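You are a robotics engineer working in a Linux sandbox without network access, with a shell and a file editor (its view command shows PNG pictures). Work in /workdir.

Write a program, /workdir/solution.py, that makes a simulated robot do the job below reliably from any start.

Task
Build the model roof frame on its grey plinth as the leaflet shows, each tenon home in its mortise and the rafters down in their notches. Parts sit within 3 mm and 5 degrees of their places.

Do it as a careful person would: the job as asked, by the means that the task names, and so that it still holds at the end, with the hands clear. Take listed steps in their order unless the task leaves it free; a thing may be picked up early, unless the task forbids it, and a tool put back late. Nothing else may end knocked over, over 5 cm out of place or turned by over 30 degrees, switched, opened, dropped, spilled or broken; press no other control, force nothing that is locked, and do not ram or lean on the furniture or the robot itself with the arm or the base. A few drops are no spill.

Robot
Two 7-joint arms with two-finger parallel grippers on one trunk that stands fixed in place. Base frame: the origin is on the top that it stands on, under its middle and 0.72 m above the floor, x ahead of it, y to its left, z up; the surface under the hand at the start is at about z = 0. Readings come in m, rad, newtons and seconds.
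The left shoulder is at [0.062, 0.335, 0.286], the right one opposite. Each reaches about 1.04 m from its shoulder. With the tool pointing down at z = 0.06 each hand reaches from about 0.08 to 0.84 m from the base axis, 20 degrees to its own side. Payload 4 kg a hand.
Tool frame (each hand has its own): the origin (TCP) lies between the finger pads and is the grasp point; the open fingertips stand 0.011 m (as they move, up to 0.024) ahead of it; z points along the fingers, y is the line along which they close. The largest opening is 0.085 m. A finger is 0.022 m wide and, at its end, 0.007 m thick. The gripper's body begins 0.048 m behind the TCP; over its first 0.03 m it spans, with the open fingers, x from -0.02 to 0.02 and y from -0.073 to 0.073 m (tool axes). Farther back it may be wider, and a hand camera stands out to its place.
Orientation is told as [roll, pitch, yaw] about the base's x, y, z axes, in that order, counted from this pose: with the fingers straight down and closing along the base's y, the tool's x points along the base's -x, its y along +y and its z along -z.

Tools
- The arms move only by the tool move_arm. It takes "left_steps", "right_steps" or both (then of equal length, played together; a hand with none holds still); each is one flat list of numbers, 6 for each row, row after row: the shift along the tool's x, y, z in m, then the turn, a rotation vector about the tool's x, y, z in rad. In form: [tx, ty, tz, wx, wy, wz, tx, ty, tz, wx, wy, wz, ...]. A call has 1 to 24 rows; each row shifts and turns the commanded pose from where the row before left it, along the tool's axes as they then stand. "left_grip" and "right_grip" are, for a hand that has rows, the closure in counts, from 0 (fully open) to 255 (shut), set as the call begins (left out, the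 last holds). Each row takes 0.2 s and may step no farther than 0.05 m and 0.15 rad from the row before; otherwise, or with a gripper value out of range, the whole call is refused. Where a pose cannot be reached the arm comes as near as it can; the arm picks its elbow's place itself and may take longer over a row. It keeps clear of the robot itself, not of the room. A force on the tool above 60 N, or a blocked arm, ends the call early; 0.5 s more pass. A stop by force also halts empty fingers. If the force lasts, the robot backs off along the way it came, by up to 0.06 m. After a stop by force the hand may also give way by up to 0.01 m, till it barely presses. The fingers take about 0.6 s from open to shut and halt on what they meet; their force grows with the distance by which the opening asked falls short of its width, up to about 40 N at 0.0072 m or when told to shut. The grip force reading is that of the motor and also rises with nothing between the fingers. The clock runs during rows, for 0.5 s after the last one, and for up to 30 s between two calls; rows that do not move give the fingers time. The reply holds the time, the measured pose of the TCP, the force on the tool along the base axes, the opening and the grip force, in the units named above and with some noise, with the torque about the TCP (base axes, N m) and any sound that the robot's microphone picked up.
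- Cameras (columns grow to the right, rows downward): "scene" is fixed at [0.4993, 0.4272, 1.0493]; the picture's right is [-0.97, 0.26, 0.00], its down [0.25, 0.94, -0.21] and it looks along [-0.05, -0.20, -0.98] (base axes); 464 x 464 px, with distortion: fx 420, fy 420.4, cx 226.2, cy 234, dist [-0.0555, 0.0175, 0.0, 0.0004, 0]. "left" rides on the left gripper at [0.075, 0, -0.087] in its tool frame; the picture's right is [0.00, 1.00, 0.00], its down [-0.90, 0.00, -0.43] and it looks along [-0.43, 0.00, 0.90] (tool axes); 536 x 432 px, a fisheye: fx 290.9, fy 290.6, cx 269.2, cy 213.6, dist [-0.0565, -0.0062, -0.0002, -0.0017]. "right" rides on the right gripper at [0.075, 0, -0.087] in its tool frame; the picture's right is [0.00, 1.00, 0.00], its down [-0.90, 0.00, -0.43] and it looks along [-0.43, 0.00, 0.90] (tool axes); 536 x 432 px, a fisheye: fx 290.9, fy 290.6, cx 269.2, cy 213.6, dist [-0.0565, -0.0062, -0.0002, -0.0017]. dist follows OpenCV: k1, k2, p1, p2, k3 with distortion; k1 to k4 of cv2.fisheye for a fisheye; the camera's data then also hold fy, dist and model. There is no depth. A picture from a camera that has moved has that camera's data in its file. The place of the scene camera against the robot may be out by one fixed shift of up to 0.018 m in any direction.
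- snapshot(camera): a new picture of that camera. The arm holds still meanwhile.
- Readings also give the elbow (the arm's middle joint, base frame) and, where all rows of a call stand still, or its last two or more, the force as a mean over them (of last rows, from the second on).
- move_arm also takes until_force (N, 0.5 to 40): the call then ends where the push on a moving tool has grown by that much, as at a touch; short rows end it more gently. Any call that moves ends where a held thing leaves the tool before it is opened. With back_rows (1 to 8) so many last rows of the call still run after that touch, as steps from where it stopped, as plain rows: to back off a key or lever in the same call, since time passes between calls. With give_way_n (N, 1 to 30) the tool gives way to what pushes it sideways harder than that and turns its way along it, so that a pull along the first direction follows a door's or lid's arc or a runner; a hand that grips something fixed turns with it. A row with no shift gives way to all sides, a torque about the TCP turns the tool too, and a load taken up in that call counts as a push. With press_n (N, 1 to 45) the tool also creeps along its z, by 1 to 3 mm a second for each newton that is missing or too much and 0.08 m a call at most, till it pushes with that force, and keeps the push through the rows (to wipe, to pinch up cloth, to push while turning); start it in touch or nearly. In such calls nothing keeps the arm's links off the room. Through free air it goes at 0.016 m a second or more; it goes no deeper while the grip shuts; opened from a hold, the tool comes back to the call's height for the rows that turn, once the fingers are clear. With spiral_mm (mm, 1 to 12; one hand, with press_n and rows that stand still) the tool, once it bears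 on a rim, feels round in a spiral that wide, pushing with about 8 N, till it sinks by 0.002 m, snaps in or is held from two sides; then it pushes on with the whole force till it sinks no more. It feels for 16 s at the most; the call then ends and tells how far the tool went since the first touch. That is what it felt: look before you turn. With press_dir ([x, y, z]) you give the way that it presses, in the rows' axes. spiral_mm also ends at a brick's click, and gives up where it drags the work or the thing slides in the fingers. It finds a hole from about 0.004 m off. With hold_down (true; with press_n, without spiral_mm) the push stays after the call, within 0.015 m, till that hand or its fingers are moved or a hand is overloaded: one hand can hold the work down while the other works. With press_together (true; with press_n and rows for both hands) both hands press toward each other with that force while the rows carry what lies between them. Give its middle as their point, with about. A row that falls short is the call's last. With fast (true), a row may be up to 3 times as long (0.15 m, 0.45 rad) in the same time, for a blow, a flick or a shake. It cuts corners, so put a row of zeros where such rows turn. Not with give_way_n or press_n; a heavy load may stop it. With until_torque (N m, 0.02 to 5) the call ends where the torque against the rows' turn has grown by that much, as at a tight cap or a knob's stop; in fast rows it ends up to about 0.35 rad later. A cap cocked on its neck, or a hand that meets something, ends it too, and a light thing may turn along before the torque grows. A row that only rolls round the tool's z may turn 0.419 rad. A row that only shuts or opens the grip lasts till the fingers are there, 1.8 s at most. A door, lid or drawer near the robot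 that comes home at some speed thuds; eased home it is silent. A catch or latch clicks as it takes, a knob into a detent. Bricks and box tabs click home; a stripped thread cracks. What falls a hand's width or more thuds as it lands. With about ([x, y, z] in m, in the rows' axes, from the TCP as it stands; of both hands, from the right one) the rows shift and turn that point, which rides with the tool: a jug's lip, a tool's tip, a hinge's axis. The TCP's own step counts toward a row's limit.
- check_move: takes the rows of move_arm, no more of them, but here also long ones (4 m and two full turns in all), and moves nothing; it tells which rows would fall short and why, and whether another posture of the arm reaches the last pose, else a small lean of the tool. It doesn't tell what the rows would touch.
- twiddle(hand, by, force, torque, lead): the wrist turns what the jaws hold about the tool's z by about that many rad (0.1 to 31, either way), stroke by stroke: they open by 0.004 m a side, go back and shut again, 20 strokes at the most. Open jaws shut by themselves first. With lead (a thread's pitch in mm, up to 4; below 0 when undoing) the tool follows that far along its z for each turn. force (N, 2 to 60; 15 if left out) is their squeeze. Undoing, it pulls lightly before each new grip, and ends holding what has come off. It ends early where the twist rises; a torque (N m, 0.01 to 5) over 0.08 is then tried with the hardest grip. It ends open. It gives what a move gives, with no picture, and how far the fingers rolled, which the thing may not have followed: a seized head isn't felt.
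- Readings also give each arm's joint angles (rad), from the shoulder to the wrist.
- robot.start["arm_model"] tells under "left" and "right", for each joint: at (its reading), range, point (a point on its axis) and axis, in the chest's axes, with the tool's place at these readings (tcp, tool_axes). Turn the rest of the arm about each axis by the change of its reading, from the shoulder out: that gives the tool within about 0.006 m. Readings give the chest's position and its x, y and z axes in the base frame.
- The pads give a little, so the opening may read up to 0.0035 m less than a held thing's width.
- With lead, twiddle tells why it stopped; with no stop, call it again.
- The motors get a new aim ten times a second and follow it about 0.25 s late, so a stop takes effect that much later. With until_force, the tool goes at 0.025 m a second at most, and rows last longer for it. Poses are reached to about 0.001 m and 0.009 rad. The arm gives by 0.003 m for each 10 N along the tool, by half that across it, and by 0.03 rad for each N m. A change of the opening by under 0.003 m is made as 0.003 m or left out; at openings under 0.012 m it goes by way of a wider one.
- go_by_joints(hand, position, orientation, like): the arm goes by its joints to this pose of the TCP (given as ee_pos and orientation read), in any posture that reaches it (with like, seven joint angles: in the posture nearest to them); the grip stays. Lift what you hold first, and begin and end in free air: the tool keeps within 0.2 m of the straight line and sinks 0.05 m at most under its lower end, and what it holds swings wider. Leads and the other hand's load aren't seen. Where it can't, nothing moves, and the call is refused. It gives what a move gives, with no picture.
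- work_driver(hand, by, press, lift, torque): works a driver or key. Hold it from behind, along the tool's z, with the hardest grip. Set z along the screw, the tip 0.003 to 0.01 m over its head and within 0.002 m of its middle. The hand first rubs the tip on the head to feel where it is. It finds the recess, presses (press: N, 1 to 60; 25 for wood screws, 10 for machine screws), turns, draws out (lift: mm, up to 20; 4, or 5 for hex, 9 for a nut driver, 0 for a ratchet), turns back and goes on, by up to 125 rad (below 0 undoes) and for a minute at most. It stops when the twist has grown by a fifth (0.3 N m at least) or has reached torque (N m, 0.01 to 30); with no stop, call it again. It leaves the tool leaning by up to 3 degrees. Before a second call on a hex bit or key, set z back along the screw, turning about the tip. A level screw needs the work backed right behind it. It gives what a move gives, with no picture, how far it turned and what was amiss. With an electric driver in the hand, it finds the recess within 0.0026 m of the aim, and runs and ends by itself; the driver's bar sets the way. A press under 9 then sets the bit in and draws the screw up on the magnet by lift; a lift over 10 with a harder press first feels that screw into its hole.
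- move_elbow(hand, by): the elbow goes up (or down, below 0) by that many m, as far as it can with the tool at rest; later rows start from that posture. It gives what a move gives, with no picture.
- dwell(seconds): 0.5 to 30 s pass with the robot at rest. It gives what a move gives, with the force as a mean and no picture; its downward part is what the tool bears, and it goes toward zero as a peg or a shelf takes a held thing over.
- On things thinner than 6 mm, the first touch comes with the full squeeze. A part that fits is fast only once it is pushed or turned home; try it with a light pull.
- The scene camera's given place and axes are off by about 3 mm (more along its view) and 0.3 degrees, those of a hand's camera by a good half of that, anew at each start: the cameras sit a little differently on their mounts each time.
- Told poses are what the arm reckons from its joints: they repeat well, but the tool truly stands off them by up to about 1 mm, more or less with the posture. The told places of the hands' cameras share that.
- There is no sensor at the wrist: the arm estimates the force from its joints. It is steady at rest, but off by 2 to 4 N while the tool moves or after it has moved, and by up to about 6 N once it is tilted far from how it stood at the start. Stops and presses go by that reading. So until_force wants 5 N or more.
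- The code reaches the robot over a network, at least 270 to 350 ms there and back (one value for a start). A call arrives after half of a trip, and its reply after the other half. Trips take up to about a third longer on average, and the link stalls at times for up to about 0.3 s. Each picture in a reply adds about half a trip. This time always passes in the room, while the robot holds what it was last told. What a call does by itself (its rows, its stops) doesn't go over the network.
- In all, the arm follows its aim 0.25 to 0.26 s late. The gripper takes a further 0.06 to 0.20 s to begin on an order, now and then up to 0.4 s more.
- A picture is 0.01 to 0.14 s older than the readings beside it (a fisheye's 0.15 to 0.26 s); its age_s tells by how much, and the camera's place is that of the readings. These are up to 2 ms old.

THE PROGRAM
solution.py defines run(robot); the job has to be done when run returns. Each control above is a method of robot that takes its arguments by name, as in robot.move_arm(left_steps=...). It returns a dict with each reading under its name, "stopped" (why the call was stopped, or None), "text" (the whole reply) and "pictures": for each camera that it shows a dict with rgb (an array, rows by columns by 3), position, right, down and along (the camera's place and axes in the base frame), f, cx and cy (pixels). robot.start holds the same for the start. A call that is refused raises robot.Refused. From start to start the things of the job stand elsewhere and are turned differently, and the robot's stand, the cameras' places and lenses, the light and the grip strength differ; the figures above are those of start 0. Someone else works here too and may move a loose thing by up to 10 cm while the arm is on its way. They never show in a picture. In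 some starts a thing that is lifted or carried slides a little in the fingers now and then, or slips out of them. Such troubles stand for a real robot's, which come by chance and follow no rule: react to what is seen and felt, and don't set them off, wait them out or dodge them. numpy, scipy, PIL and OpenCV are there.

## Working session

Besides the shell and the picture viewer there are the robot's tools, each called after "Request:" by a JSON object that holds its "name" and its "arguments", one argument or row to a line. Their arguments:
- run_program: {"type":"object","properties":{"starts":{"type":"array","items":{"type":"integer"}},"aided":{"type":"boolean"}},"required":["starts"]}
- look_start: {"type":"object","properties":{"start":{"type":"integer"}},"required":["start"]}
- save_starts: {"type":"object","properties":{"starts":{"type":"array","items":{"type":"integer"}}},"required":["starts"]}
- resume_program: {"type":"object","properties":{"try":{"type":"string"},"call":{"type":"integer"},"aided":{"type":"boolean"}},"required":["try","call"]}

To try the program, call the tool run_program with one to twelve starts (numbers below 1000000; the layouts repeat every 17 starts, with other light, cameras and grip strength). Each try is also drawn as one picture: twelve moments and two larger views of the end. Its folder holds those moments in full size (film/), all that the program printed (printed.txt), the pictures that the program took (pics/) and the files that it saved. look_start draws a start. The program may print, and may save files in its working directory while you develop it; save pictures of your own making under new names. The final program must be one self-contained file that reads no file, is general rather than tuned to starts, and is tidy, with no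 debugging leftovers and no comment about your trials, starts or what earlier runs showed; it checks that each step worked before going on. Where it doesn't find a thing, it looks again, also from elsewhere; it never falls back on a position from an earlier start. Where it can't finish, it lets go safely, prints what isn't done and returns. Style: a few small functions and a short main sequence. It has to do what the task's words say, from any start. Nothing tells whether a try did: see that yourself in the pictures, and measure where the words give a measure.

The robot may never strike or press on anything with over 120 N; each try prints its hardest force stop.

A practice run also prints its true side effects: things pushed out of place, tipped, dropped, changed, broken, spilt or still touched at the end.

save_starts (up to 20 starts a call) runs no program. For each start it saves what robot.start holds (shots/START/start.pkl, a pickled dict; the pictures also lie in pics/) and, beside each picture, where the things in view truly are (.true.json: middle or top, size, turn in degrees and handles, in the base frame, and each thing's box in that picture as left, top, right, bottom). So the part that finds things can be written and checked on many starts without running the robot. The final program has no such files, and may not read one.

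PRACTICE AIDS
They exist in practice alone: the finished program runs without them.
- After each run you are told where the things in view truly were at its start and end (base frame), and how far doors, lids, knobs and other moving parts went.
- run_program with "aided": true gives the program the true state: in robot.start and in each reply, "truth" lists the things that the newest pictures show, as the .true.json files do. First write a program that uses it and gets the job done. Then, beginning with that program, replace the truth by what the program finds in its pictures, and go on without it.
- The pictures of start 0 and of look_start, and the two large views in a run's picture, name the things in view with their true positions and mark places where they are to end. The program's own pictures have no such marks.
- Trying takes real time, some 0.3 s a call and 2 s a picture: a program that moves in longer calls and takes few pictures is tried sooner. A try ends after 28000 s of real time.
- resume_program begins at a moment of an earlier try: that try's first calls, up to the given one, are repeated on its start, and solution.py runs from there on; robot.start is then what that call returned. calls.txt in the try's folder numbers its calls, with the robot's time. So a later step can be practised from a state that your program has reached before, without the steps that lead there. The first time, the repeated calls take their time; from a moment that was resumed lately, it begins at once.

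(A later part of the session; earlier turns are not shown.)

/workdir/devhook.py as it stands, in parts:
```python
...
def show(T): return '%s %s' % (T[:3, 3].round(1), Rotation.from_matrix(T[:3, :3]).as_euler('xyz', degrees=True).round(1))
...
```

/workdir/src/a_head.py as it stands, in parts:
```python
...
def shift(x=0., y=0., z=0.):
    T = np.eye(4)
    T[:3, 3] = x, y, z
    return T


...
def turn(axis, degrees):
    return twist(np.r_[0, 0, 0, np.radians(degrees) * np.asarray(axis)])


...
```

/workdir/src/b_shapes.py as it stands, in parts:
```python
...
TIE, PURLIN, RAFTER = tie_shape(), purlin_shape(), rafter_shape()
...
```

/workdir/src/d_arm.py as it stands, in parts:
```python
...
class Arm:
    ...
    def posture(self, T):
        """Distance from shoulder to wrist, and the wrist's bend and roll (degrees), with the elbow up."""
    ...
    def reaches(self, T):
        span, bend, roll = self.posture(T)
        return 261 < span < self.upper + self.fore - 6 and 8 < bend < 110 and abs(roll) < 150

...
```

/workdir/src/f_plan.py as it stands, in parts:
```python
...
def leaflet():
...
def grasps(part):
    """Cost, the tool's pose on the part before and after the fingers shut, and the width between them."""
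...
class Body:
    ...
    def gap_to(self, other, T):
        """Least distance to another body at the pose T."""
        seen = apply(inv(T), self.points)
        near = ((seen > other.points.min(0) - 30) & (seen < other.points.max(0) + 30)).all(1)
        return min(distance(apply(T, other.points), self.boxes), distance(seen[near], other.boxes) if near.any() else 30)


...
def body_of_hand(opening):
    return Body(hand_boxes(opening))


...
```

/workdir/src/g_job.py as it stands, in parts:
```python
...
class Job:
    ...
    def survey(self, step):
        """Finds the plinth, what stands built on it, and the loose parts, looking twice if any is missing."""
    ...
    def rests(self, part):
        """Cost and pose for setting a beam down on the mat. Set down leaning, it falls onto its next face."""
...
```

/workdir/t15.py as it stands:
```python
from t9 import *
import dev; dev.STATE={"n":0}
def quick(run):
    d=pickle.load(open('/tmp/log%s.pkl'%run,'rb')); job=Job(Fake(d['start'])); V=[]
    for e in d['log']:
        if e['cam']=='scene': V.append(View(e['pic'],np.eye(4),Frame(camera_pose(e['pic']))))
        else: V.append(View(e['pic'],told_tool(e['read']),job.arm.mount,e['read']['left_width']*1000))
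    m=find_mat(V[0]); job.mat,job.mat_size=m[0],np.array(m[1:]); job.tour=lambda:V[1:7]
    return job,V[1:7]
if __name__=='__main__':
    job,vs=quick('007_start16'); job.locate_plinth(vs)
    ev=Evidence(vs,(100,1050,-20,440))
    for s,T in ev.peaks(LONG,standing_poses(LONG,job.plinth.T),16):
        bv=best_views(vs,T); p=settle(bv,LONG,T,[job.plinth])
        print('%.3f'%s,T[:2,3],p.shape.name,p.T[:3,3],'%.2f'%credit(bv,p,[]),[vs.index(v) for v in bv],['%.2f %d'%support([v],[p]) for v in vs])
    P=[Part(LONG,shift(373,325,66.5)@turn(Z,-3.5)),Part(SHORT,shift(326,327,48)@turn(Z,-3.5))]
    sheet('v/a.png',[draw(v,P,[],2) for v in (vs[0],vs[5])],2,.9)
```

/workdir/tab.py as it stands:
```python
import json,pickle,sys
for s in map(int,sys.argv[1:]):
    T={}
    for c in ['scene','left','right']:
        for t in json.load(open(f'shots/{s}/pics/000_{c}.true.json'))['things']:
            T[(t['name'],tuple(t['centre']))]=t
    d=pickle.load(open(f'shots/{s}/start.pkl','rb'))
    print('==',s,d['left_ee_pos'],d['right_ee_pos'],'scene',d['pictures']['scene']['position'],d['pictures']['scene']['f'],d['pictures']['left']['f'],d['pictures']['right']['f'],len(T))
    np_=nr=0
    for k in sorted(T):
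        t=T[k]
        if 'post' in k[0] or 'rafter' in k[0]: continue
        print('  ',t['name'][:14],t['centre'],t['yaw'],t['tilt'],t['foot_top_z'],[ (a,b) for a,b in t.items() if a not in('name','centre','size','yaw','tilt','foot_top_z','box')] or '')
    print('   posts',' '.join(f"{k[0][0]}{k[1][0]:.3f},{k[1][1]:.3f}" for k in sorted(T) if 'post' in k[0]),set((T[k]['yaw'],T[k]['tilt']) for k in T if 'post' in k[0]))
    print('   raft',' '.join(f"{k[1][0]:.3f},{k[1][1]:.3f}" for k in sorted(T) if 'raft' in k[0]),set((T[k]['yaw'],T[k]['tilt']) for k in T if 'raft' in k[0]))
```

```bash
cd /workdir && cat src/g_job.py src/h_main.py; cat mk.sh ed.py t18.py
```

```text
# ---------------------------------------------------------------- the work

COUNTS = {RAFTER: 4, LONG: 4, PURLIN: 3, TIE: 2, SHORT: 2}
SURVEY = [(-120, 125, 175, -90), (-205, 10, 190, -90), (10, 20, 190, -90), (200, 0, 170, -90),
          (180, -10, 170, -260), (-20, 10, 190, -260), (-170, 50, 200, -180), (-160, -40, 175, -135)]


class Job:
    """What is known of the table, and the moves that build the frame."""

    def __init__(self, robot):
        self.robot, self.arm = robot, Arm(robot, 'left')
        self.mat = self.plinth = self.held = self.first_hold = self.firm = None
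        self.loose, self.built, self.holders, self.tours = [], {}, [], 0

    @property
    def parts(self):
        return [part for part in (self.plinth, *self.built.values(), *self.loose, self.held) if part]

    def place_of(self, step):
        return self.plinth.T @ step.pose

    # ------------------------------------------------------------ moving

    def room(self, without=None):
        """Everything the hand could touch, with table and mat counted 3 mm low."""
        ground = [box((500, 0, -53), (2000, 2000, 100)), box((*self.arm.shoulder[:2], 150), (130, 130, 420))]
        ground += placed(self.mat, [box((0, 0, -8), (*self.mat_size, 10))])
        solid = [b for part in self.parts if part is not without and not part.held for b in part.boxes()]
        return Body(solid + self.holders, ground)

    def hand(self):
        return Body(hand_boxes(self.arm.opening) + (self.held.boxes() if self.held else []))

    def go(self, *poses, **options):
        """Moves the tool; any stop but a touch that was asked for is trouble."""
        stop = self.arm.move(*poses, **options)
        if stop and 'as was asked' not in stop:
            raise Trouble(stop)
        return stop

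    def clear_above(self, T):
        """The tool's pose T, raised until hand and load have room."""
        room, hand = self.room(), self.hand()
        poses = [self.arm.within_reach(shift(0, 0, lift) @ T) for lift in range(0, 150, 5)]
        return next((pose for pose in poses if room.gap_to(hand, pose) > 12), poses[-1])

    def travel(self, goal, opening=None):
        """Goes up, across at the least height that clears everything, and down."""
        arm, room, hand = self.arm, self.room(), self.hand()
        arm.raise_elbow()
        for height in np.arange(min(arm.aim[2, 3], goal[2, 3]), 420, 15):
            A, B = (arm.within_reach(shift(0, 0, max(0, height - T[2, 3])) @ T) for T in (arm.aim, goal))
            margin = 6 if norm(gap(A, B) * (1, 1, 1, 200, 200, 200)) < 100 else 16
            if all(room.gap_to(hand, arm.within_reach(T)) > margin for T in [A, B] + arm.between(A, B, 15)):
                return self.go(A, *map(arm.within_reach, arm.between(A, B)), goal, opening=opening)
        raise Trouble('no free way')

    # ------------------------------------------------------------ looking

    def locate_mat(self):
        picture = self.robot.snapshot(camera='scene')['pictures']['scene']
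        found = find_mat(View(picture, np.eye(4), Frame(camera_pose(picture))))
        if found is None or found[1] < 300:
            raise Trouble('the mat is not in view')
        self.mat, self.mat_size = found[0], np.array(found[1:])

    def locate_plinth(self, views):
        """Fits the plinth where it was or where its colour shows; the first fit also calibrates the camera."""
        mount, old = self.arm.mount, self.plinth
        guesses = [old.T] * bool(old) if old else []
        guesses += (find_plinth(views, self.mat) or [])[:1]
        for guess in guesses:
            plinth = Part(PLINTH, guess)
            cover = [Part(p.shape, guess @ inv(old.T) @ p.T) for p in self.built.values()] + [self.held] * bool(self.held)
            camera = {} if old else {mount: spread(3, .5)}
            adjust(views, [plinth], {plinth: spread((8, 8, .3), (.3, .3, 3)), **camera}, cover, (10, 8, 6, 5, 4, 3, 2, 2))
            adjust(views, [plinth], {plinth: spread((5, 5, .2), (.1, .1, 2)), **camera, **{v: spread(.5, .1) for v in views}}, cover)
            if support(views, [plinth], cover)[0] > .5:
                break
        else:
            raise Trouble('the plinth is not in view')
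        for part in self.built.values():
            part.T = plinth.T @ inv(old.T) @ part.T
        if not old:
            patch = apply(plinth.T, ground_points((-60, 60, -40, 20), 10, 0)).reshape(-1, 3)
            mount.white = np.median(np.vstack([view.sample(view.project(patch)) for view in views]), 0)
        self.plinth = plinth

    def tour(self):
        """Pictures of the whole table, from other places each time."""
        if self.mat is None:
            self.locate_mat()
        top = max([122] + [apply(part.T, part.shape.points)[:, 2].max() for part in self.built.values()])
        top += self.hand().points[:, 2].max() + 30
        aside = min(self.tours, 1) * 30 * np.array([np.cos(2.4 * self.tours), np.sin(2.4 * self.tours)])
        self.tours += 1
        raised = self.arm.within_reach(shift(0, 0, max(0, top + 20 - self.arm.aim[2, 3])) @ self.arm.aim)
        self.go(raised, opening=None if self.held else 85)
        views = []
        for x, y, z, yaw in SURVEY:
            self.arm.raise_elbow()
            self.go(self.arm.within_reach(self.mat @ pointing_down(*(aside + (x, y)), max(z, top), yaw)))
            views.append(self.arm.look())
        return views

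    def missing(self, shape):
        return COUNTS[shape] - sum(part.shape is shape for part in self.parts)

    def survey(self, step):
        """Finds the plinth, what stands built on it, and the loose parts, looking twice if any is missing."""
        self.loose = []
        for _ in range(2):
            views = self.tour()
            self.locate_plinth(views)
            self.review(views, step)
            evidence = Evidence(views, (100, 1050, -20, 440))
            for poses, least in ((standing_poses, .48), (fallen_poses, .6)):
                for shape in filter(self.missing, COUNTS):
                    self.loose += find_parts(evidence, shape, poses(shape, self.plinth.T), self.missing(shape), self.parts, least)
            print('survey', STATE['n'], len(self.built), ' '.join('%s(%d,%d,%d,t%d)' % (p.shape.name[0], *p.T[:3, 3], round(np.degrees(np.arccos(p.T[2, 2])))) for p in self.loose))  # dbg
            if not any(map(self.missing, COUNTS)):
                break
        self.holders = self.holders or [b for part in self.loose for b in holder_boxes(part)]

    def review(self, views, step):
        """Strikes the topmost parts that are no longer home off the built ones, and adds the step's if it is."""
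        for done in dict.fromkeys([step, *reversed(self.built)]):
            if not any(done in other.carriers for other in self.built):
                part = self.built.pop(done, None) or Part(done.shape, self.place_of(done))
                if self.missing(done.shape) and self.is_seated(done, part, best_views(views, part.T)):
                    self.built[done] = part

    def measure(self, views, spreads=None):
        """Fits the views to the plinth and what is built, and any given parts ({part: spread}) to the views."""
        free = {**{view: spread(.6, .06) for view in views}, **(spreads or {})}
        adjust(views, list(dict.fromkeys([self.plinth, *self.built.values(), *(spreads or {})])), free, self.parts)

    def is_seated(self, step, part, views):
        """Whether the pictures show the part at home in the step's place."""
        adjust(views, [part], {part: spread(1.2, 1.5)}, self.parts)
        mm, degrees = misfit(part, self.place_of(step))
        share = support(views, [part], self.parts)[0]
        print('  seated %s %.2f' % (part.shape.name, share), deg(gap(nearest_equal(part.shape, self.place_of(step), part.T), part.T)))  # dbg
        place = nearest_equal(part.shape, self.place_of(step), part.T)
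        part.T = place @ twist(gap(place, part.T) * (1, 1, 0, 0, 0, 1))
        return share > .45 and mm < 2.5 and degrees < 4.8

    def feel(self, view):
        """Updates the held part's pose in the fingers from a picture."""
        part, before = self.held, self.held.T
        starts = [(before, .08, .3, .4), (self.first_hold, .04, .3, .4), (before, 0, 3, 4)]
        for slid, tipped in itertools.product((0, 3, 6, 10), (0, -4, 4, -10, 10)):
            starts.append((shift(0, 0, slid + 12) @ turn(Y, tipped) @ shift(0, 0, -12) @ self.first_hold, 0, 3, 4))
        fits = []
        for part.T, favour, mm, degrees in starts:
            adjust([view], [part], {part: in_fingers(part.T, mm, degrees)}, self.parts)
            fits.append((held_support(view, part, self.parts) + favour, part.T))
        share, part.T = max(fits, key=lambda fit: fit[0])
        if share < .7 or norm(deg(gap(inv(before), inv(part.T)))) > .8: print('    feel', STATE['n'], np.array([share] + [f[0] for f in fits[:3]]), deg(gap(inv(before), inv(part.T))))  # dbg
        if share < .35 or self.arm.opening < 5:
            raise Trouble('the %s is not in the fingers as it should be' % part.shape.name)

    # ------------------------------------------------------------ planning

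    def awkwardness(self, room, hand, poses):
        """Cost of tool poses by their reach and their room; inf if one will not do."""
        if not all(T[2, 2] < -.4 and self.arm.reaches(T) for T in poses):
            return np.inf
        space = min(room.gap_to(hand, T) for T in poses)
        span, _, roll = self.arm.posture(poses[0])
        return np.inf if space < 1.5 else 2 * max(0, 5 - space) + max(0, abs(roll) - 110) / 10 + max(0, 320 - span) / 12

    def rests(self, part):
        """Cost and pose for setting a beam down on the mat. Set down leaning, it falls onto its next face."""
        if part.shape not in (TIE, PURLIN):
            return []
        room, body, spots = self.room(part), Body(part.shape.boxes[:1]), []
        for x, y, yaw in itertools.product(range(-200, 300, 20), range(-126, 127, 14), (0, 90)):
            T = self.mat @ shift(x, y, 0) @ turn(Z, yaw)
            corner = abs(apply(turn(Z, yaw), part.shape.high)[:2]) + (abs(x), abs(y))
            if (corner < self.mat_size / 2 - 8).all() and 250 < norm(T[:2, 3] - self.arm.shoulder[:2]) < 700:
                spots.append((min(35, distance(apply(T @ shift(0, 0, 12), body.points), room.solids)), T))
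        spots = sorted([spot for spot in spots if spot[0] > 15], key=lambda spot: -spot[0])[:12]
        lying = 90 * round(np.arccos(-part.T[2, 2] if part.held else min(part.T[2, 2], 1)) / (np.pi / 2))
        rolls = [(12, lying - 50), (100, lying)] if lying else [(50, 0)]
        return [(cost - space / 3, T @ resting(part.shape, turn(Z, yaw) @ turn(X, side * roll), 0))
                for space, T in spots for yaw in (0, 180) for side in (-1, 1) for cost, roll in rolls]

    def destination(self, step, hold, firm, width, room, rests):
        """Cost and choice of where a part held so goes next: to its place, or to a rest to be gripped anew."""
        hand = body_of_hand(round(width) + 3)
        places = [(0 if firm else 200, T) for T in equals(step.shape, self.place_of(step))]
        return cheapest(places + rests, lambda T: self.awkwardness(room, hand, [T @ hold, shift(0, 0, 45) @ T @ hold]))

    def plan(self, step, part):
        """Cost and choice of the best grasp on a part."""
        room, rests = self.room(part), self.rests(part)
        onward = {}

        def surcharge(reach, hold, width, slack):
            T = part.T @ reach
            cost = self.awkwardness(room, body_of_hand(round(width + slack)), [T, T @ shift(0, 0, -20), T @ shift(0, 0, -50)])
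            key = hold.tobytes(), is_firm(part.shape, reach)
            if cost < np.inf and key not in onward:
                onward[key] = self.destination(step, hold, key[1], width, room, rests)[0]
            return cost + onward.get(key, np.inf)

        options = [(cost + extra, reach, hold, width, slack) for cost, reach, hold, width in grasps(part)
                   for extra, slack in ((0, 12), (3, 5))]
        return cheapest(options, surcharge)

    # ------------------------------------------------------------ handling

    def choose(self, step):
        """The loose part that is easiest to take for this step, and its grasp."""
        parts = [part for part in self.loose if part.shape is step.shape]
        for part in sorted(parts, key=lambda part: abs(norm(part.T[:2, 3] - self.arm.shoulder[:2]) - 400) - 999 * (part.T[2, 2] > .9)):
            cost, choice = self.plan(step, part)
            if choice:
                return part, choice
        raise Trouble('no %s that can be taken' % step.shape.name)

    def approach(self, step):
        """Hovers over a part until the picture shows it where the grasp was planned."""
        for attempt in range(3):
            part, (cost, reach, hold, width, slack) = self.choose(step)
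            print('  pick', show(part.T), 'cost %.1f' % cost, show(reach @ turn(Y, 180)), round(width), slack)  # dbg
            self.travel(part.T @ reach @ shift(0, 0, -50), opening=width + slack)
            view, before = self.arm.look(), part.T
            adjust([view], [part], {part: loosely(part.T, 2, 1.5)}, self.parts)
            share = support([view], [part], self.parts)
            print('  hover %.2f %d' % share, deg(gap(before, part.T)))  # dbg
            if share[0] < .45:
                break
            if max(misfit(part, before)) < 3:
                return part, reach, hold
        raise Trouble('the %s is not where it was seen' % step.shape.name)

    def pick(self, step):
        part, reach, hold = self.approach(step)
        pose = part.T @ reach
        self.go(pose @ shift(0, 0, -22))
        if self.go(pose, until_force=18) and norm(gap(self.arm.told, pose)[:3]) > 4:
            raise Trouble('the fingers met something')
        self.go(pose, opening=0)
        self.loose.remove(part)
        self.held = Part(part.shape, twist(gap(self.arm.told, pose) * (1, 0, 1, 0, 1, 0)) @ inv(hold), held=True)
        self.first_hold, self.firm = self.held.T, is_firm(part.shape, reach)
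        print('  gripped', self.arm.opening, deg(gap(self.arm.told, pose)), self.arm.force)  # dbg
        self.go(self.arm.within_reach(shift(0, 0, 25) @ pose), step=12)
        if abs(self.arm.opening - np.ptp(apply(inv(hold), part.shape.points)[:, 1])) > 2.7:
            raise Trouble('the grasp missed')

    def release(self, by):
        """Lets go of the part and draws the fingers back."""
        self.go(self.arm.aim, opening=self.arm.opening + by)
        self.held, back = None, self.arm.aim @ shift(0, 0, -25)
        self.go(back, self.arm.within_reach(shift(0, 0, 30) @ back), step=15)

    def set_down(self, T):
        """Lowers the held beam onto the mat at the pose T, lets go and sees how it lies."""
        shape = self.held.shape
        self.travel(shift(0, 0, 15) @ T @ inv(self.held.T))
        self.feel(self.arm.look())
        self.go(shift(0, 0, -1.5) @ T @ inv(self.held.T), until_force=8)
        print('  down', deg(gap(T, self.arm.told @ self.held.T)), self.arm.force)  # dbg
        self.release(4)
        views = []
        for side in (-1, 1):
            self.travel(self.arm.within_reach(pointing_down(*T[:2, 3], 110, heading(T) % 180 - 270) @ shift(-30, 50 * side, 0)), opening=85)
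            views.append(self.arm.look())
        poses = [resting(shape, turn(Z, heading(T) + yaw), 9) for yaw in range(-15, 16)]
        area = T[0, 3] - 50, T[0, 3] + 50, T[1, 3] - 50, T[1, 3] + 50
        self.loose += find_parts(Evidence(views, area), shape, poses, 1, self.parts, .55)
        print('  lies', show(self.loose[-1].T))  # dbg

    def mouths(self, step, hover):
        """Where the step's joints are now, from pictures taken beside them."""
        carriers = [self.built[carrier] for carrier in step.carriers if carrier]
        views = []
        for side in (-1, 1) * (len(carriers) > 1):
            self.travel(self.clear_above(hover @ shift(-45, 35 * side, -10)))
            views.append(self.arm.look())
            self.feel(views[-1])
        if views:
            self.measure(views, {part: spread((.4, .4, .02), (.08, .08, 1)) for part in carriers})
        mouths = apply(self.plinth.T, step.mouths)
        for i, carrier in enumerate(step.carriers):
            if carrier:
                T = self.built[carrier].T
                mouths[i, :2] = apply(T @ inv(nearest_equal(carrier.shape, self.place_of(carrier), T)), mouths[i])[:2]
        if carriers: print('  mouths', (apply(inv(self.plinth.T), mouths) - step.mouths)[:, :2].ravel())  # dbg
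        return mouths

    def fit(self, step, place):
        """Feels the held part into its joints, one after the other, and pushes it home; returns its pose."""
        hover = shift(0, 0, step.depth + 14) @ place
        mouths = self.mouths(step, hover @ inv(self.held.T))
        ends = apply(self.plinth.T, step.mouths) - step.depth * Z
        self.travel(hover @ inv(self.held.T))
        inside, pushes = np.zeros(len(mouths), bool), 0
        for attempt in range(25):
            view = self.arm.look()
            self.feel(view)
            self.measure([view])
            pose = view.T @ self.held.T
            offsets = apply(pose @ inv(place), ends) - mouths
            heights = offsets[:, 2]
            inside = heights < np.where(inside, -1.5, -2.6)
            print('   ', STATE['n'], (offsets @ self.plinth.T[:3, :3]).ravel(), 'F', self.arm.force, 'err', deg(gap(self.arm.aim, self.arm.told))[:3], 'view', gap(view.told, view.T)[:3], '%.2f' % support([view], [self.plinth, *self.built.values()], self.parts)[0])  # dbg
            if support([view], [self.plinth, *self.built.values()], self.parts)[0] < .35:
                raise Trouble('the frame is not where it was')
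            if pushes and heights.max() < 1 + .4 * pushes - step.depth:
                return pose

            def tool(heights, exact, aside=np.zeros(3)):
                wanted = mouths + np.outer(heights, Z) + np.outer(~inside, aside)
                return view.told @ inv(view.T) @ aligned(place, ends, wanted, exact) @ inv(self.held.T)

            if inside.all() and pushes < 5:
                level = np.ones(len(mouths))
                self.go(tool(level * heights.mean() - 1, inside), tool(level * (-step.depth - 2), inside), until_force=10)
                pushes += 1
                continue
            sought = ~inside if len(inside) != 2 else np.arange(2) == np.argmin(inside)
            if not sought.any():
                break
            aside = .25 * np.sqrt(attempt) * np.array([np.cos(2.4 * attempt), np.sin(2.4 * attempt), 0])
            over = np.where(inside, -6., 2.5)
            lifted = shift(0, 0, 3 * (heights.min() < 2 and not inside.any())) @ self.arm.told
            self.go(lifted, *[tool(over, sought, aside)] * 2, tool(np.where(sought, -4.5, over), sought, aside), step=10)
            pushes = 0
        raise Trouble('the %s does not go in' % step.shape.name)

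    def build(self, step):
        """One go at a step: the part is fitted, or else laid so that it can be gripped better."""
        if not self.held:
            self.pick(step)
        self.feel(self.arm.look())
        rests = self.rests(self.held)
        cost, choice = self.destination(step, inv(self.held.T), self.firm, self.arm.opening, self.room(), rests)
        if choice is None:
            raise Trouble('the %s cannot be brought anywhere as it is held' % step.shape.name)
        print('  destination %.1f' % cost, show(choice[1]), 'hold', show(inv(self.held.T) @ turn(Y, 180)))  # dbg
        if any(choice is rest for rest in rests):
            return self.set_down(choice[1])
        part = Part(step.shape, self.fit(step, choice[1]))
        self.release(9)
        view = self.arm.look()
        self.measure([view])
        if not self.is_seated(step, part, [view]):
            raise Trouble('the %s is not seated' % step.shape.name)
        self.built[step] = part

    def recover(self, step):
        """Gets the hand clear after trouble and looks at everything anew."""
        if self.held:
            self.arm.move(self.arm.aim, opening=0)
            if self.arm.opening < 5:
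                self.held = None
        self.arm.move(self.arm.within_reach(shift(0, 0, 40) @ self.arm.aim))
        self.survey(step)


def park(arm):
    """Takes the idle arm up and out of the way."""
    arm.move(shift(0, 0, 380 - arm.aim[2, 3]) @ arm.aim, pointing_down(330, -230, 400, -20))


def run(robot):
    job, steps = Job(robot), leaflet()
    surveyed = False
    troubles = 0  # dbg
    if restore(job, steps): surveyed = not CFG.get('recover')  # dbg
    else:  # dbg
     park(Arm(robot, 'right'))
    for attempt in range(60):
        step = next((step for step in steps if step not in job.built), None)
        try:
            if not surveyed:
                job.recover(step or steps[-1])
                surveyed = True
            elif step:
                checkpoint(job, steps, step, troubles)  # dbg
                job.build(step)
                surveyed = len(job.built) < len(steps)
            else:
                return print('The frame is built.')
        except Trouble as trouble:
            print('Trouble:', trouble)
            troubles += 1  # dbg
            checkpoint(job, steps, step or steps[-1], troubles)  # dbg
            surveyed = False
    print('Not done: the', step.shape.name, 'and what follows it')
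#!/bin/bash
# mk.sh dev "troubles=1,resume=('009_start0',105),until=6,recover=1" | mk.sh final
cd /workdir
if [ "$1" = final ]; then cat src/*.py | grep -v '# dbg$' | sed 's/^     \([a-z]\)/    \1/' > solution.py
else cat src/*.py devhook.py | sed "s/^#CFG/CFG.update($2)/" > solution.py; fi
python -m py_compile solution.py && wc -l solution.py
def sub(f,a,b):
    f='/workdir/src/'+[x for x in __import__('os').listdir('/workdir/src') if x.startswith(f) and x.endswith('.py')][0]
    s=open(f).read(); assert s.count(a)==1,(f,s.count(a),a); open(f,'w').write(s.replace(a,b))
def cut(f,a,b,new):
    """replace from a up to (not including) b"""
    f='/workdir/src/'+[x for x in __import__('os').listdir('/workdir/src') if x.startswith(f) and x.endswith('.py')][0]
    s=open(f).read(); assert s.count(a)==1,(f,s.count(a),a); i=s.index(a); j=s.index(b,i+1) if b else len(s); open(f,'w').write(s[:i]+new+s[j:])
from t15 import *
for run in sys.argv[1:]:
    job,vs=quick(run); job.survey(leaflet()[0])
    for step in leaflet():
        t=time.time()
        try: part,(cost,reach,hold,width,slack)=job.choose(step)
        except Trouble as e: print(e); continue
        t1=time.time()-t
        c,ch=job.destination(step,hold,is_firm(part.shape,reach),width,job.room(part),job.rests(part))
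        if cost>12: print(run,step.shape.name[:5],'%.1fs'%t1,part.T[:2,3].round(),'cost %.0f'%cost,show(reach@turn(Y,180)),slack,'->%.0f'%c,ch[1][:3,3].round())
        job.loose.remove(part); job.built[step]=Part(step.shape,job.place_of(step))
```

```bash
cd /workdir && cat t15.py devhook.py dev.py pv2.py; ls runs
```

```text
from t9 import *
import dev; dev.STATE={"n":0}
def quick(run):
    d=pickle.load(open('/tmp/log%s.pkl'%run,'rb')); job=Job(Fake(d['start'])); V=[]
    for e in d['log']:
        if e['cam']=='scene': V.append(View(e['pic'],np.eye(4),Frame(camera_pose(e['pic']))))
        else: V.append(View(e['pic'],told_tool(e['read']),job.arm.mount,e['read']['left_width']*1000))
    m=find_mat(V[0]); job.mat,job.mat_size=m[0],np.array(m[1:]); job.tour=lambda:V[1:7]
    return job,V[1:7]
if __name__=='__main__':
    job,vs=quick('007_start16'); job.locate_plinth(vs)
    ev=Evidence(vs,(100,1050,-20,440))
    for s,T in ev.peaks(LONG,standing_poses(LONG,job.plinth.T),16):
        bv=best_views(vs,T); p=settle(bv,LONG,T,[job.plinth])
        print('%.3f'%s,T[:2,3],p.shape.name,p.T[:3,3],'%.2f'%credit(bv,p,[]),[vs.index(v) for v in bv],['%.2f %d'%support([v],[p]) for v in vs])
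    P=[Part(LONG,shift(373,325,66.5)@turn(Z,-3.5)),Part(SHORT,shift(326,327,48)@turn(Z,-3.5))]
    sheet('v/a.png',[draw(v,P,[],2) for v in (vs[0],vs[5])],2,.9)


# ---- development hooks
import pickle, time, traceback
np.set_printoptions(precision=2, suppress=True, linewidth=200)
LOG, STATE, SAVES = [], {'n': 0}, {}
CFG = dict(troubles=1, resume=None, until=99)
#CFG
SH = {s.name: s for s in (PLINTH, LONG, SHORT, TIE, PURLIN, RAFTER)}
class Abort(Exception): pass
def show(T): return '%s %s' % (T[:3, 3].round(1), Rotation.from_matrix(T[:3, :3]).as_euler('xyz', degrees=True).round(1))
def deg(g): return np.r_[g[:3], np.degrees(g[3:])]
def checkpoint(job, steps, step, troubles):
    pk = lambda p: p and (p.shape.name, p.T.copy(), p.held)
    SAVES[STATE['n']] = dict(aim=job.arm.aim, mount=job.arm.mount.T, white=job.arm.mount.white, mat=job.mat, mat_size=job.mat_size, plinth=pk(job.plinth), held=pk(job.held),
        built=[(steps.index(s), pk(p)) for s, p in job.built.items()], loose=[pk(p) for p in job.loose], holders=job.holders, first_hold=job.first_hold, firm=job.firm, tours=job.tours, last={k: v for k, v in STATE['last'].items() if k != 'pictures'})
    pickle.dump(dict(saves=SAVES, start=STATE['start']), open('saves.pkl', 'wb'))
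    print('STEP', steps.index(step), step.shape.name, 'call', STATE['n'], 'clock', STATE['last']['clock'], 'real', round(time.time() - STATE['t']))
    if troubles >= CFG['troubles'] or steps.index(step) >= CFG['until']: raise Abort
def restore(job, steps):
    STATE['job'] = job
    if not CFG['resume']: return False
    s = STATE['saved']; un = lambda p: p and Part(SH[p[0]], p[1], p[2])
    job.arm.read(s['last']); STATE['last'] = s['last']; job.arm.aim = s['aim']; job.arm.mount.T = s['mount']; job.arm.mount.white = s['white']
    job.mat, job.mat_size, job.plinth, job.held, job.holders, job.tours = s['mat'], s['mat_size'], un(s['plinth']), un(s['held']), s['holders'], s['tours']
    job.firm = s.get('firm', True); job.first_hold = s.get('first_hold'); job.built = {steps[i]: un(p) for i, p in s['built']}; job.loose = [un(p) for p in s['loose']]
    if CFG.get('recover'): job.recover(next(s for s in steps if s not in job.built))
    return True
class Spy:
    def __init__(s, robot): s.r, s.start, s.Refused = robot, STATE['start'], robot.Refused; STATE['last'] = robot.start
    def __getattr__(s, name):
        def call(**kw):
            r = getattr(s.r, name)(**kw); STATE['n'] += 1
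            if name == 'snapshot':
                job = STATE.get('job')
                world = [(p.shape.name, p.T.copy(), p.held) for p in job.parts] if job else None
                LOG.append(dict(n=STATE['n'], cam=kw['camera'], pic=dict(r['pictures'][kw['camera']]), truth=r.get('truth'), world=world, mount=job.arm.mount.T.copy() if job else None,
                                read={k: v for k, v in STATE['last'].items() if k not in ('pictures', 'truth', 'arm_model')}))
            elif 'clock' in r:
                STATE['last'] = r
                if r['stopped'] and 'as was asked' not in r['stopped'] or 'reach' in r['text'] or 'sound' in r['text'] or 'heard' in r['text']:
                    print('  !!', STATE['n'], r['clock'], [l for l in r['text'].split('\n') if not l.startswith(('left_', 'right_', 'chest', 'clock', 'left joints', 'right joints'))], np.degrees(r['left_joint angles']).round(), r['left_width'], r['left_ee_pos'])
            return r
        return call
_run = run
def run(robot):
    import sys
    STATE['start'] = robot.start
    if CFG['resume']:
        d = pickle.load(open('/workdir/runs/%s/saves.pkl' % CFG['resume'][0], 'rb'))
        STATE['start'], STATE['saved'], STATE['n'] = d['start'], d['saves'][CFG['resume'][1]], CFG['resume'][1]
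    STATE['t'] = time.time(); spy = Spy(robot); out = sys.stdout; sys.stdout = open('debug.txt', 'w', buffering=1)
    try: _run(spy)
    except Abort: print('aborted')
    except Exception: print(traceback.format_exc())
    finally:
        sys.stdout = out
        lines = open('debug.txt').readlines()
        print(''.join([l[:150].rstrip() + '\n' for l in lines[:-1] if l.startswith('Trouble')][:6] + lines[-1:])[:900], end='')
        pickle.dump(dict(log=LOG, start=STATE['start']), open('log.pkl', 'wb'))
        print('real', round(time.time() - STATE['t']), 'cpu', round(time.process_time()), 'calls', STATE['n'], 'pics', len(LOG))
import glob,pickle,sys
for f in sorted(glob.glob('/workdir/src/*.py')): exec(compile(open(f).read(),f,'exec'))
from vlib import load,sheet,rect,grid
np.set_printoptions(precision=2,suppress=True,linewidth=170)
def told_tool(r,s='left'):
    T=shift(*np.array(r[s+'_ee_pos'])*1000); T[:3,:3]=Rotation.from_euler('xyz',r[s+'_orientation']).as_matrix()@np.diag([-1.,1,-1]); return T
def draw(view,parts,others=(),s=2,crop=None):
    im=cv2.resize(view.rgb[...,::-1].astype(np.uint8),None,fx=s,fy=s,interpolation=cv2.INTER_CUBIC)
    for p in parts:
        idx=visible(view,p,[*parts,*others])
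        if not len(idx): continue
        pts,sl,off,w=edge_terms(view,p,idx,1.5); uv=view.project(pts)
        for (u,v),o,ww in zip(uv,off,w):
            cv2.circle(im,(int(((u+.5)*s-.5)*16),int(((v+.5)*s-.5)*16)),16,(255,255,0) if ww>.2 else (255,0,255),-1,cv2.LINE_AA,4)
    if crop is not None: im=im[crop[1]*s:crop[3]*s,crop[0]*s:crop[2]*s]
    return im
def show(T): 
    return '%s %s'%(T[:3,3],Rotation.from_matrix(T[:3,:3]).as_euler('xyz',degrees=True))
def deg(g): return np.r_[g[:3],np.degrees(g[3:])]
class Fake:
    def __init__(s,start): s.start=start
def load_run(run):
    d=pickle.load(open(f'/workdir/runs/{run}/log.pkl','rb')); arm=Arm(Fake(d['start']),'left'); views=[]
    for e in d['log']:
        if e['cam']=='scene': v=View(e['pic'],np.eye(4),Frame(camera_pose(e['pic'])))
        else:
            arm.read(e['read']); v=View(e['pic'],arm.told,arm.mount,arm.opening)
        v.e=e; views.append(v)
    return d,arm,views
# overlay with the model as it stood after the picture was used (= world logged at the next picture)
from t9 import *
def entries(run): return {e['n']:e for e in pickle.load(open(f'runs/{run}/log.pkl','rb'))['log']}
def mkview(e):
    v=View(e['pic'],told_tool(e['read']),Frame(e['mount']),e['read']['left_width']*1000); v.e=e; return v
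if __name__=='__main__':
    ims=[]; crop=eval(sys.argv[1])
    for a in sys.argv[2:]:
        run,ns=a.split(':'); E=entries(run); K=sorted(E)
        for n in map(int,ns.split(',')):
            v=mkview(E[n]); W=world(v); nxt=world(mkview(E[K[min(K.index(n)+1,len(K)-1)]]))
            if W[-1].held and nxt[-1].held: W[-1]=nxt[-1]
            im=draw(v,[p for p in W if p.held or norm(p.T[:2,3]-v.T[:2,3])<200],W,2,crop)
            cv2.putText(im,str(n),(5,25),0,.8,(255,255,255),2); ims.append(im)
    c=min(4 if crop else 3,len(ims)); sheet('v/a.png',ims,c,min(1,1900/ims[0].shape[1]/c))
002_start1
003_start0
004_start0
005_start0
006_start1
006_start3
006_start4
007_start11
007_start12
007_start13
007_start16
008_start0
008_start2
009_start0
009_start4
010_start4
011_start4
012_start16
012_start2
013_start22
013_start26
```

```bash
cd /workdir && cat > t19.py <<'E'
from t15 import *
job,vs=quick(sys.argv[1]); job.survey(leaflet()[0])
steps=leaflet()
for p in job.loose:
    if p.shape in (TIE,PURLIN): print(p.shape.name, show(p.T))
part=max([p for p in job.loose if p.shape is PURLIN], key=lambda p:p.T[0,3])
room=job.room(part); rests=job.rests(part)
res=[]
for cost,reach,hold,width in grasps(part):
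    T=part.T@reach
    ok=all(Q[2,2]<-.4 and job.arm.reaches(Q) for Q in [T,T@shift(0,0,-20),T@shift(0,0,-50)])
    if ok:
        sp=[min(room.gap_to(body_of_hand(round(width+s)),Q) for Q in [T,T@shift(0,0,-20),T@shift(0,0,-50)]) for s in (12,5)]
        res.append((cost,show(reach@turn(Y,180)),np.round(sp,1),job.arm.posture(T)[0]))
res.sort(key=lambda r:-r[2].max())
print(len(res), job.arm.upper+job.arm.fore)
for r in res[:25]: print(r)
E
python t19.py 007_start16; python tab.py 16 | head -40
```

```text
  seated long post 0.14 [ 0.58 -0.05 -0.14  0.4  -0.58  0.32]
survey 0 0 r(386,146,66,t0) r(340,149,67,t0) r(294,152,66,t0) r(247,154,66,t2) l(370,277,66,t0) l(322,279,66,t0) l(274,283,66,t0) l(372,325,66,t1) n(776,177,17,t2) n(824,174,17,t1) n(922,139,16,t6) t(668,296,17,t1) t(507,326,16,t0) s(278,330,48,t0) s(325,327,48,t1)
notched beam [776.58 177.61  17.57] [-1.57  0.1  86.64]
notched beam [824.42 174.85  17.75] [-0.86  0.02 86.64]
notched beam [922.37 139.8   16.7 ] [ 5.78  2.15 74.24]
tie beam [668.06 296.19  17.42] [ -0.74   0.25 176.66]
tie beam [507.27 326.59  16.59] [ 0.2  -0.15 28.68]
0 735.3253910173169
== 16 [0.4693, 0.46, 0.3258] [0.3753, -0.0243, 0.3198] scene [0.6022 0.3682 1.047 ] 464.3 290.9 290.9 16
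   model plinth [0.569, 0.165, 0.02] 177.0 0 [0.009, 0.031] 
   model tie beam [0.506, 0.327, 0.017] -61.0 0 [0.009, 0.025] 
   model tie beam [0.667, 0.296, 0.017] -93.0 0 [0.009, 0.025] 
   notched model  [0.775, 0.178, 0.017] -93.0 0 [0.009, 0.025] 
   notched model  [0.823, 0.175, 0.017] -93.0 0 [0.009, 0.025] 
   notched model  [0.921, 0.14, 0.015] 74.0 11 [0.0, 0.03] 
   posts l0.274,0.283 l0.322,0.280 l0.370,0.278 l0.373,0.326 s0.277,0.331 s0.325,0.328 {(177.0, 0)}
   raft 0.248,0.156 0.294,0.153 0.340,0.150 0.386,0.148 {(177.0, 0)}
```

```bash
cd /workdir && for i in $(seq 0 16); do echo "== $i"; python tab.py $i | grep -E "notched|tie" | cut -c1-75; done; grep -n -A12 "notched" runs/013_start26/debug.txt | head -70 | cut -c1-200
```

```text
== 0
   model tie beam [0.405, 0.325, 0.017] -90.0 0 [0.009, 0.025] 
   model tie beam [0.587, 0.324, 0.017] -90.0 0 [0.009, 0.025] 
   notched model  [0.701, 0.211, 0.017] -90.0 0 [0.009, 0.025] 
   notched model  [0.749, 0.211, 0.017] -90.0 0 [0.009, 0.025] 
   notched model  [0.859, 0.213, 0.008] 91.0 0 [0.0, 0.016] 
== 1
   model tie beam [0.472, 0.342, 0.017] -91.0 0 [0.009, 0.025] 
   model tie beam [0.931, 0.204, 0.009] -27.0 90 [0.0, 0.018] 
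   notched model  [0.767, 0.226, 0.017] -91.0 0 [0.009, 0.025] 
   notched model  [0.815, 0.225, 0.017] -91.0 0 [0.009, 0.025] 
   notched model  [0.863, 0.224, 0.017] -91.0 0 [0.009, 0.025] 
== 2
   model tie beam [0.429, 0.332, 0.017] -92.0 0 [0.009, 0.025] 
   model tie beam [0.611, 0.327, 0.017] -92.0 0 [0.009, 0.025] 
   notched model  [0.703, 0.16, 0.017] -104.0 0 [0.009, 0.025] 
   notched model  [0.77, 0.209, 0.017] -92.0 0 [0.009, 0.025] 
   notched model  [0.818, 0.208, 0.017] -92.0 0 [0.009, 0.025] 
== 3
   model tie beam [0.416, 0.325, 0.017] -90.0 0 [0.009, 0.025] 
   model tie beam [0.598, 0.324, 0.017] -90.0 0 [0.009, 0.025] 
   notched model  [0.712, 0.211, 0.017] -90.0 0 [0.009, 0.025] 
   notched model  [0.794, 0.15, 0.017] -96.0 0 [0.009, 0.025] 
   notched model  [0.897, 0.243, 0.013] 116.0 5 [0.0, 0.026] 
== 4
   model tie beam [0.421, 0.371, 0.009] -93.0 90 [0.0, 0.018] 
   model tie beam [0.587, 0.327, 0.017] -86.0 0 [0.009, 0.025] 
   notched model  [0.703, 0.24, 0.017] 90.0 0 [0.009, 0.025] 
   notched model  [0.74, 0.188, 0.017] -93.0 0 [0.009, 0.025] 
   notched model  [0.887, 0.15, 0.008] 68.0 0 [0.0, 0.016] 
== 5
   model tie beam [0.472, 0.326, 0.017] -93.0 0 [0.009, 0.025] 
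   model tie beam [0.654, 0.317, 0.017] -93.0 0 [0.009, 0.025] 
   notched model  [0.763, 0.199, 0.017] -93.0 0 [0.009, 0.025] 
   notched model  [0.811, 0.197, 0.017] -93.0 0 [0.009, 0.025] 
   notched model  [0.887, 0.236, 0.017] 103.0 0 [0.009, 0.025] 
== 6
   model tie beam [0.546, 0.384, 0.009] -178.0 90 [0.0, 0.018] 
   model tie beam [0.62, 0.322, 0.017] -90.0 0 [0.009, 0.025] 
   notched model  [0.714, 0.156, 0.017] 80.0 0 [0.009, 0.025] 
   notched model  [0.783, 0.21, 0.017] -90.0 0 [0.009, 0.025] 
   notched model  [0.856, 0.169, 0.017] -82.0 0 [0.009, 0.025] 
== 7
   model tie beam [0.406, 0.306, 0.017] -93.0 0 [0.009, 0.025] 
   model tie beam [0.588, 0.296, 0.017] -93.0 0 [0.009, 0.025] 
   notched model  [0.697, 0.178, 0.017] -93.0 0 [0.009, 0.025] 
   notched model  [0.745, 0.176, 0.017] -93.0 0 [0.009, 0.025] 
   notched model  [0.867, 0.216, 0.014] 112.0 5 [0.0, 0.028] 
== 8
   model tie beam [0.374, 0.325, 0.017] -89.0 0 [0.009, 0.025] 
   model tie beam [0.556, 0.33, 0.017] -89.0 0 [0.009, 0.025] 
   notched model  [0.674, 0.221, 0.017] -89.0 0 [0.009, 0.025] 
   notched model  [0.722, 0.222, 0.017] -89.0 0 [0.009, 0.025] 
   notched model  [0.846, 0.178, 0.014] 64.0 5 [0.0, 0.028] 
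== 9
   model tie beam [0.485, 0.316, 0.017] -94.0 0 [0.009, 0.025] 
   model tie beam [0.666, 0.303, 0.017] -94.0 0 [0.009, 0.025] 
   notched model  [0.773, 0.183, 0.017] -94.0 0 [0.009, 0.025] 
   notched model  [0.821, 0.18, 0.017] -94.0 0 [0.009, 0.025] 
   notched model  [0.869, 0.176, 0.017] -94.0 0 [0.009, 0.025] 
== 10
   model tie beam [0.405, 0.323, 0.017] -92.0 0 [0.009, 0.025] 
   model tie beam [0.577, 0.311, 0.017] 86.0 0 [0.009, 0.025] 
   notched model  [0.699, 0.203, 0.017] -92.0 0 [0.009, 0.025] 
   notched model  [0.747, 0.201, 0.017] -92.0 0 [0.009, 0.025] 
   notched model  [0.827, 0.128, 0.017] -79.0 0 [0.009, 0.025] 
== 11
   model tie beam [0.418, 0.315, 0.017] -90.0 0 [0.009, 0.025] 
   model tie beam [0.682, 0.283, 0.017] -179.0 0 [0.009, 0.025] 
   notched model  [0.714, 0.201, 0.017] -90.0 0 [0.009, 0.025] 
   notched model  [0.762, 0.201, 0.017] -90.0 0 [0.009, 0.025] 
   notched model  [0.817, 0.257, 0.017] -82.0 0 [0.009, 0.025] 
== 12
   model tie beam [0.373, 0.379, 0.009] 93.0 90 [0.0, 0.018] 
   model tie beam [0.587, 0.373, 0.009] -94.0 90 [0.0, 0.018] 
   notched model  [0.684, 0.205, 0.017] -90.0 0 [0.009, 0.025] 
   notched model  [0.78, 0.205, 0.017] -90.0 0 [0.009, 0.025] 
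   notched model  [0.904, 0.193, 0.008] -71.0 0 [0.0, 0.016] 
== 13
   model tie beam [0.408, 0.331, 0.017] -92.0 0 [0.009, 0.025] 
   model tie beam [0.606, 0.297, 0.017] -90.0 0 [0.009, 0.025] 
   notched model  [0.746, 0.161, 0.017] 87.0 0 [0.009, 0.025] 
   notched model  [0.798, 0.207, 0.017] -92.0 0 [0.009, 0.025] 
   notched model  [0.867, 0.25, 0.009] 92.0 90 [0.0, 0.018] 
== 14
   model tie beam [0.401, 0.315, 0.017] -90.0 0 [0.009, 0.025] 
   model tie beam [0.607, 0.309, 0.017] -75.0 0 [0.009, 0.025] 
   notched model  [0.73, 0.252, 0.017] 78.0 0 [0.009, 0.025] 
   notched model  [0.794, 0.2, 0.017] -90.0 0 [0.009, 0.025] 
   notched model  [0.908, 0.235, 0.008] -97.0 0 [0.0, 0.016] 
== 15
   model tie beam [0.415, 0.312, 0.017] -91.0 0 [0.009, 0.025] 
   model tie beam [0.586, 0.298, 0.017] 76.0 0 [0.009, 0.025] 
   notched model  [0.71, 0.196, 0.017] -91.0 0 [0.009, 0.025] 
   notched model  [0.758, 0.196, 0.017] -91.0 0 [0.009, 0.025] 
   notched model  [0.83, 0.153, 0.017] 78.0 0 [0.009, 0.025] 
== 16
   model tie beam [0.506, 0.327, 0.017] -61.0 0 [0.009, 0.025] 
   model tie beam [0.667, 0.296, 0.017] -93.0 0 [0.009, 0.025] 
   notched model  [0.775, 0.178, 0.017] -93.0 0 [0.009, 0.025] 
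   notched model  [0.823, 0.175, 0.017] -93.0 0 [0.009, 0.025] 
   notched model  [0.921, 0.14, 0.015] 74.0 11 [0.0, 0.03] 
66:STEP 6 notched beam call 130 clock 217.5 real 432
67-  pick [773.1 183.6  17.3] [ 0.2  0.  85.9] cost 2.9 [-0.   1.  18.5] [-3. -0.  0.] 19 12
68-  hover 0.96 216 [-0.01  0.96  0.23  0.02 -0.28 -0.01]
69-  gripped 18.5 [ 0.15 -0.11 -0.59  0.11  0.14 -0.  ] [ 0.7 -0.6 -0.8]
70-  destination 0.0 [562.7 118.2 124.9] [ -0.1   0.  175.9] hold [ 0.5 -0.4 18. ] [0.  0.2 0. ]
71-  mouths [-0.23 -0.01  0.74 -0.28]
72-    143 [ 0.32  0.08 13.87 -0.65  0.49 14.59] F [ 0.7  1.1 -0.8] err [ 0.08 -0.16 -0.22] view [-0.1   0.19  0.04] 0.88
73-    145 [ 0.64 -0.29 -4.38 -0.44  0.36  1.83] F [0.  0.8 0.6] err [0.19 0.17 0.2 ] view [ 0.3  -0.14  0.01] 0.93
74-    147 [ 0.87 -0.34 -6.55 -0.11  0.35 -4.44] F [-0.3  0.6 -0.6] err [ 0.1  -0.31 -0.03] view [0.15 0.3  0.31] 0.89
75-    149 [  0.67  -0.54 -14.04  -0.3    0.22 -15.01] F [-0.6  0.5  4.5] err [ 0.59  0.3  -2.1 ] view [-0.22  0.03 -0.02] 0.85
76:  seated notched beam 0.96 [-0.63  0.32  0.18  0.48 -0.18  0.11]
77:STEP 7 notched beam call 152 clock 254.1 real 527
78-  pick [821.3 180.1  17.2] [-0.5 -0.  85.9] cost 11.0 [-0.   3.2 20.2] [-9.  0.  0.] 20 12
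79-  hover 0.90 211 [-0.14  0.81  0.64 -0.07 -0.12  0.04]
80-  gripped 17.8 [-0.42 -0.01 -0.34  0.07  0.1   0.21] [1.8 0.7 1. ]
81-    feel 159 [0.93 0.93 0.89 0.9 ] [-0.16 -0.49  0.66 -0.09  0.16 -0.21]
82-  destination 0.0 [570.6 228.  125.1] [ -0.1   0.  175.9] hold [-0.3 -0.5 19.5] [0.1 0.1 0.2]
83-  mouths [ 0.01 -0.11  0.26 -0.29]
84-    165 [-0.24  0.29 13.   -0.49  0.58 13.29] F [ 0.2 -0.2 -0.3] err [-0.13 -0.15  0.3 ] view [-0.09 -0.19  0.36] 0.86
85-    feel 167 [0.94 0.94 0.82 0.88] [-0.44 -0.07  0.02  0.03  1.35  0.  ]
86-    167 [-0.2   0.55 -0.73 -0.46 -0.12  1.55] F [0.8 0.  2.1] err [-0.06  0.05 -0.96] view [ 0.24 -0.51  0.43] 0.91
87-    feel 169 [0.87 0.82 0.67 0.86] [-0.6   0.24  0.21 -0.04  1.98 -0.11]
88-    169 [-0.78  1.51 -0.74 -1.03  0.67  0.17] F [1.1 0.4 2.2] err [ 0.19 -0.51 -0.35] view [-0.17 -0.47  0.43] 0.94
89-    171 [ 1.01 -0.51 -5.78  0.57 -0.11  2.33] F [-0.3  0.  -0.5] err [ 0.39 -0.07  0.57] view [-0.13 -0.28  0.36] 0.86
--
92:  seated notched beam 0.97 [-0.36  0.19  0.18  0.26 -0.09  0.18]
93-STEP 8 short post call 178 clock 297.2 real 642
94-  pick [324.6 340.   48.7] [ 0.   0.1 -4.3] cost 2.0 [ 3.1 -0.  31.7] [  0. -10. 180.] 18 12
95-  hover 0.81 75 [ 0.25 -0.57 -0.11 -0.01 -0.22  0.18]
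96-  gripped 17.8 [ 0.17  0.08 -0.53 -0.07 -0.02  0.17] [0.1 0.3 1.2]
97-  destination 0.0 [651.4 167.  143. ] [ 0.1 -0.  -4.1] hold [ 2.8  0.5 31.2] [   0.2   -9.8 -179.9]
98-  mouths [ 0.79 -0.36]
99-    187 [-1.11 -0.15 14.5 ] F [-0.2  0.2 -0.1] err [-0.2   0.41 -0.55] view [-0.03 -0.19  0.42] 0.89
100-    189 [ 0.03 -0.22 -4.07] F [ 0.2 -0.1  0.3] err [0.05 0.01 0.06] view [ 0.1  -0.21 -0.13] 0.88
101-    191 [ -0.74  -0.48 -11.52] F [-0.5  0.3  3.9] err [-0.28  0.15 -1.61] view [ 0.11 -0.14 -0.01] 0.86
102-  seated short post 0.88 [ 0.62 -0.85  0.03  0.16  1.14 -0.02]
103-STEP 9 short post call 194 clock 321.1 real 696
104-  pick [276.4 343.5  47.9] [ 0.1  0.1 -4.2] cost 4.0 [ 6.2 -0.  30.9] [  0. -20. 180.] 18 12
--
114:STEP 10 notched beam call 210 clock 345.6 real 763
115-  pick [869.3 176.9  17.1] [-0.1  0.  85.9] cost 27.4 [-0.   7.2 22.2] [-18.  -0.   0.] 22 12
116-  hover 0.91 281 [-0.27  0.96  0.87 -0.19 -0.2   0.11]
117-  gripped 18.9 [ 0.4   0.27  1.26  0.16 -0.03 -0.19] [1.8 1.  1.8]
118-  destination 0.0 [566.6 173.  177. ] [ -0.1   0.  175.9] hold [ 0.4 -0.1 24.7] [-0.   0.  -0.1]
119-    feel 219 [0.69 0.69 0.66 0.61] [ 0.06  0.38 -0.02  0.11  0.01 -0.11]
120-    feel 221 [0.69 0.69 0.67 0.64] [-0.03  0.16  0.08  0.05  0.05 -0.1 ]
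121-  mouths [ 0.36 -0.13  0.92 -0.86]
122-    223 [-0.3  -0.71 13.58 -0.87  1.34 13.65] F [ 0.3  0.8 -0.2] err [ 0.05 -0.18  0.2 ] view [-0.09  0.09  0.18] 0.91
123-    feel 225 [0.87 0.6  0.59 0.87] [-1.41  0.01  0.64  0.04  3.86 -0.07]
124-    225 [ 0.15 -0.21  1.12 -0.46  0.1  -2.7 ] F [0.7 0.1 1.4] err [ 0.12 -0.05  0.27] view [0.55 0.15 0.12] 0.92
125-    227 [-0.26 -0.32 -4.33 -0.83  0.05 -6.66] F [ 1.1 -0.2  0.4] err [0.17 0.14 0.22] view [0.37 0.12 0.01] 0.92
126-    229 [  0.38   0.25 -11.02  -0.18   0.47 -11.44] F [ 0.7 -0.3  5.5] err [ 0.7  -0.17 -3.09] view [ 0.02 -0.13  0.32] 0.91
127:  seated notched beam 0.96 [-0.91  0.73  0.55 -0.16 -0.17 -0.08]
128-STEP 11 rafter pair call 232 clock 388.5 real 890
129-  pick [382.6 158.   66.9] [ 0.1 -0.2 85.8] cost 2.0 [-4.2  0.  62.6] [  0. -10.   0.] 12 12
130-  hover 0.97 96 [ 0.5   0.02 -0.95 -0.16  0.52 -0.01]
131-  gripped 11.9 [ 0.35 -0.27  0.47  0.21 -0.14 -0.  ] [1.1 0.2 0.8]
132-    feel 239 [0.78 0.78 0.74 0.71] [ 0.34 -0.82  0.02 -0.53 -0.13  0.3 ]
133-  destination 4.2 [678.4 165.1 150.5] [  0.    0.1 -94.1] hold [-4.2 -0.8 63.1] [  0.6 -10.   -0.3]
134-    feel 242 [0.86 0.68 0.59 0.63] [ 1.98  0.23 -1.36  0.15  0.02 -0.15]
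135-  mouths [ 0.38 -0.76  0.57 -0.27  0.47 -0.9 ]
136-    246 [-0.32  0.9  14.74 -0.22  0.41 14.58 -0.29  1.12 14.66] F [ 0.1  0.8 -1.6] err [ 0.31  0.09 -0.47] view [-0.51 -0.04  0.01] 0.85
137-    248 [-0.16 -0.9  -5.1   0.23 -1.39 -5.16  0.05 -0.73 -5.13] F [ 0.  -0.2 -0.6] err [ 0.09 -0.03 -0.04] view [-1.25  0.03  0.9 ] 0.68
138-    250 [-0.2   0.28 -7.17  0.08 -0.21 -7.57 -0.07  0.61 -7.37] F [0.3 0.1 0.1] err [-0.2  -0.1  -0.14] view [-0.56  0.13  0.38] 0.62
139-  seated rafter pair 1.00 [ 0.81  0.15 -2.49 -0.04  0.4  -0.43]
```

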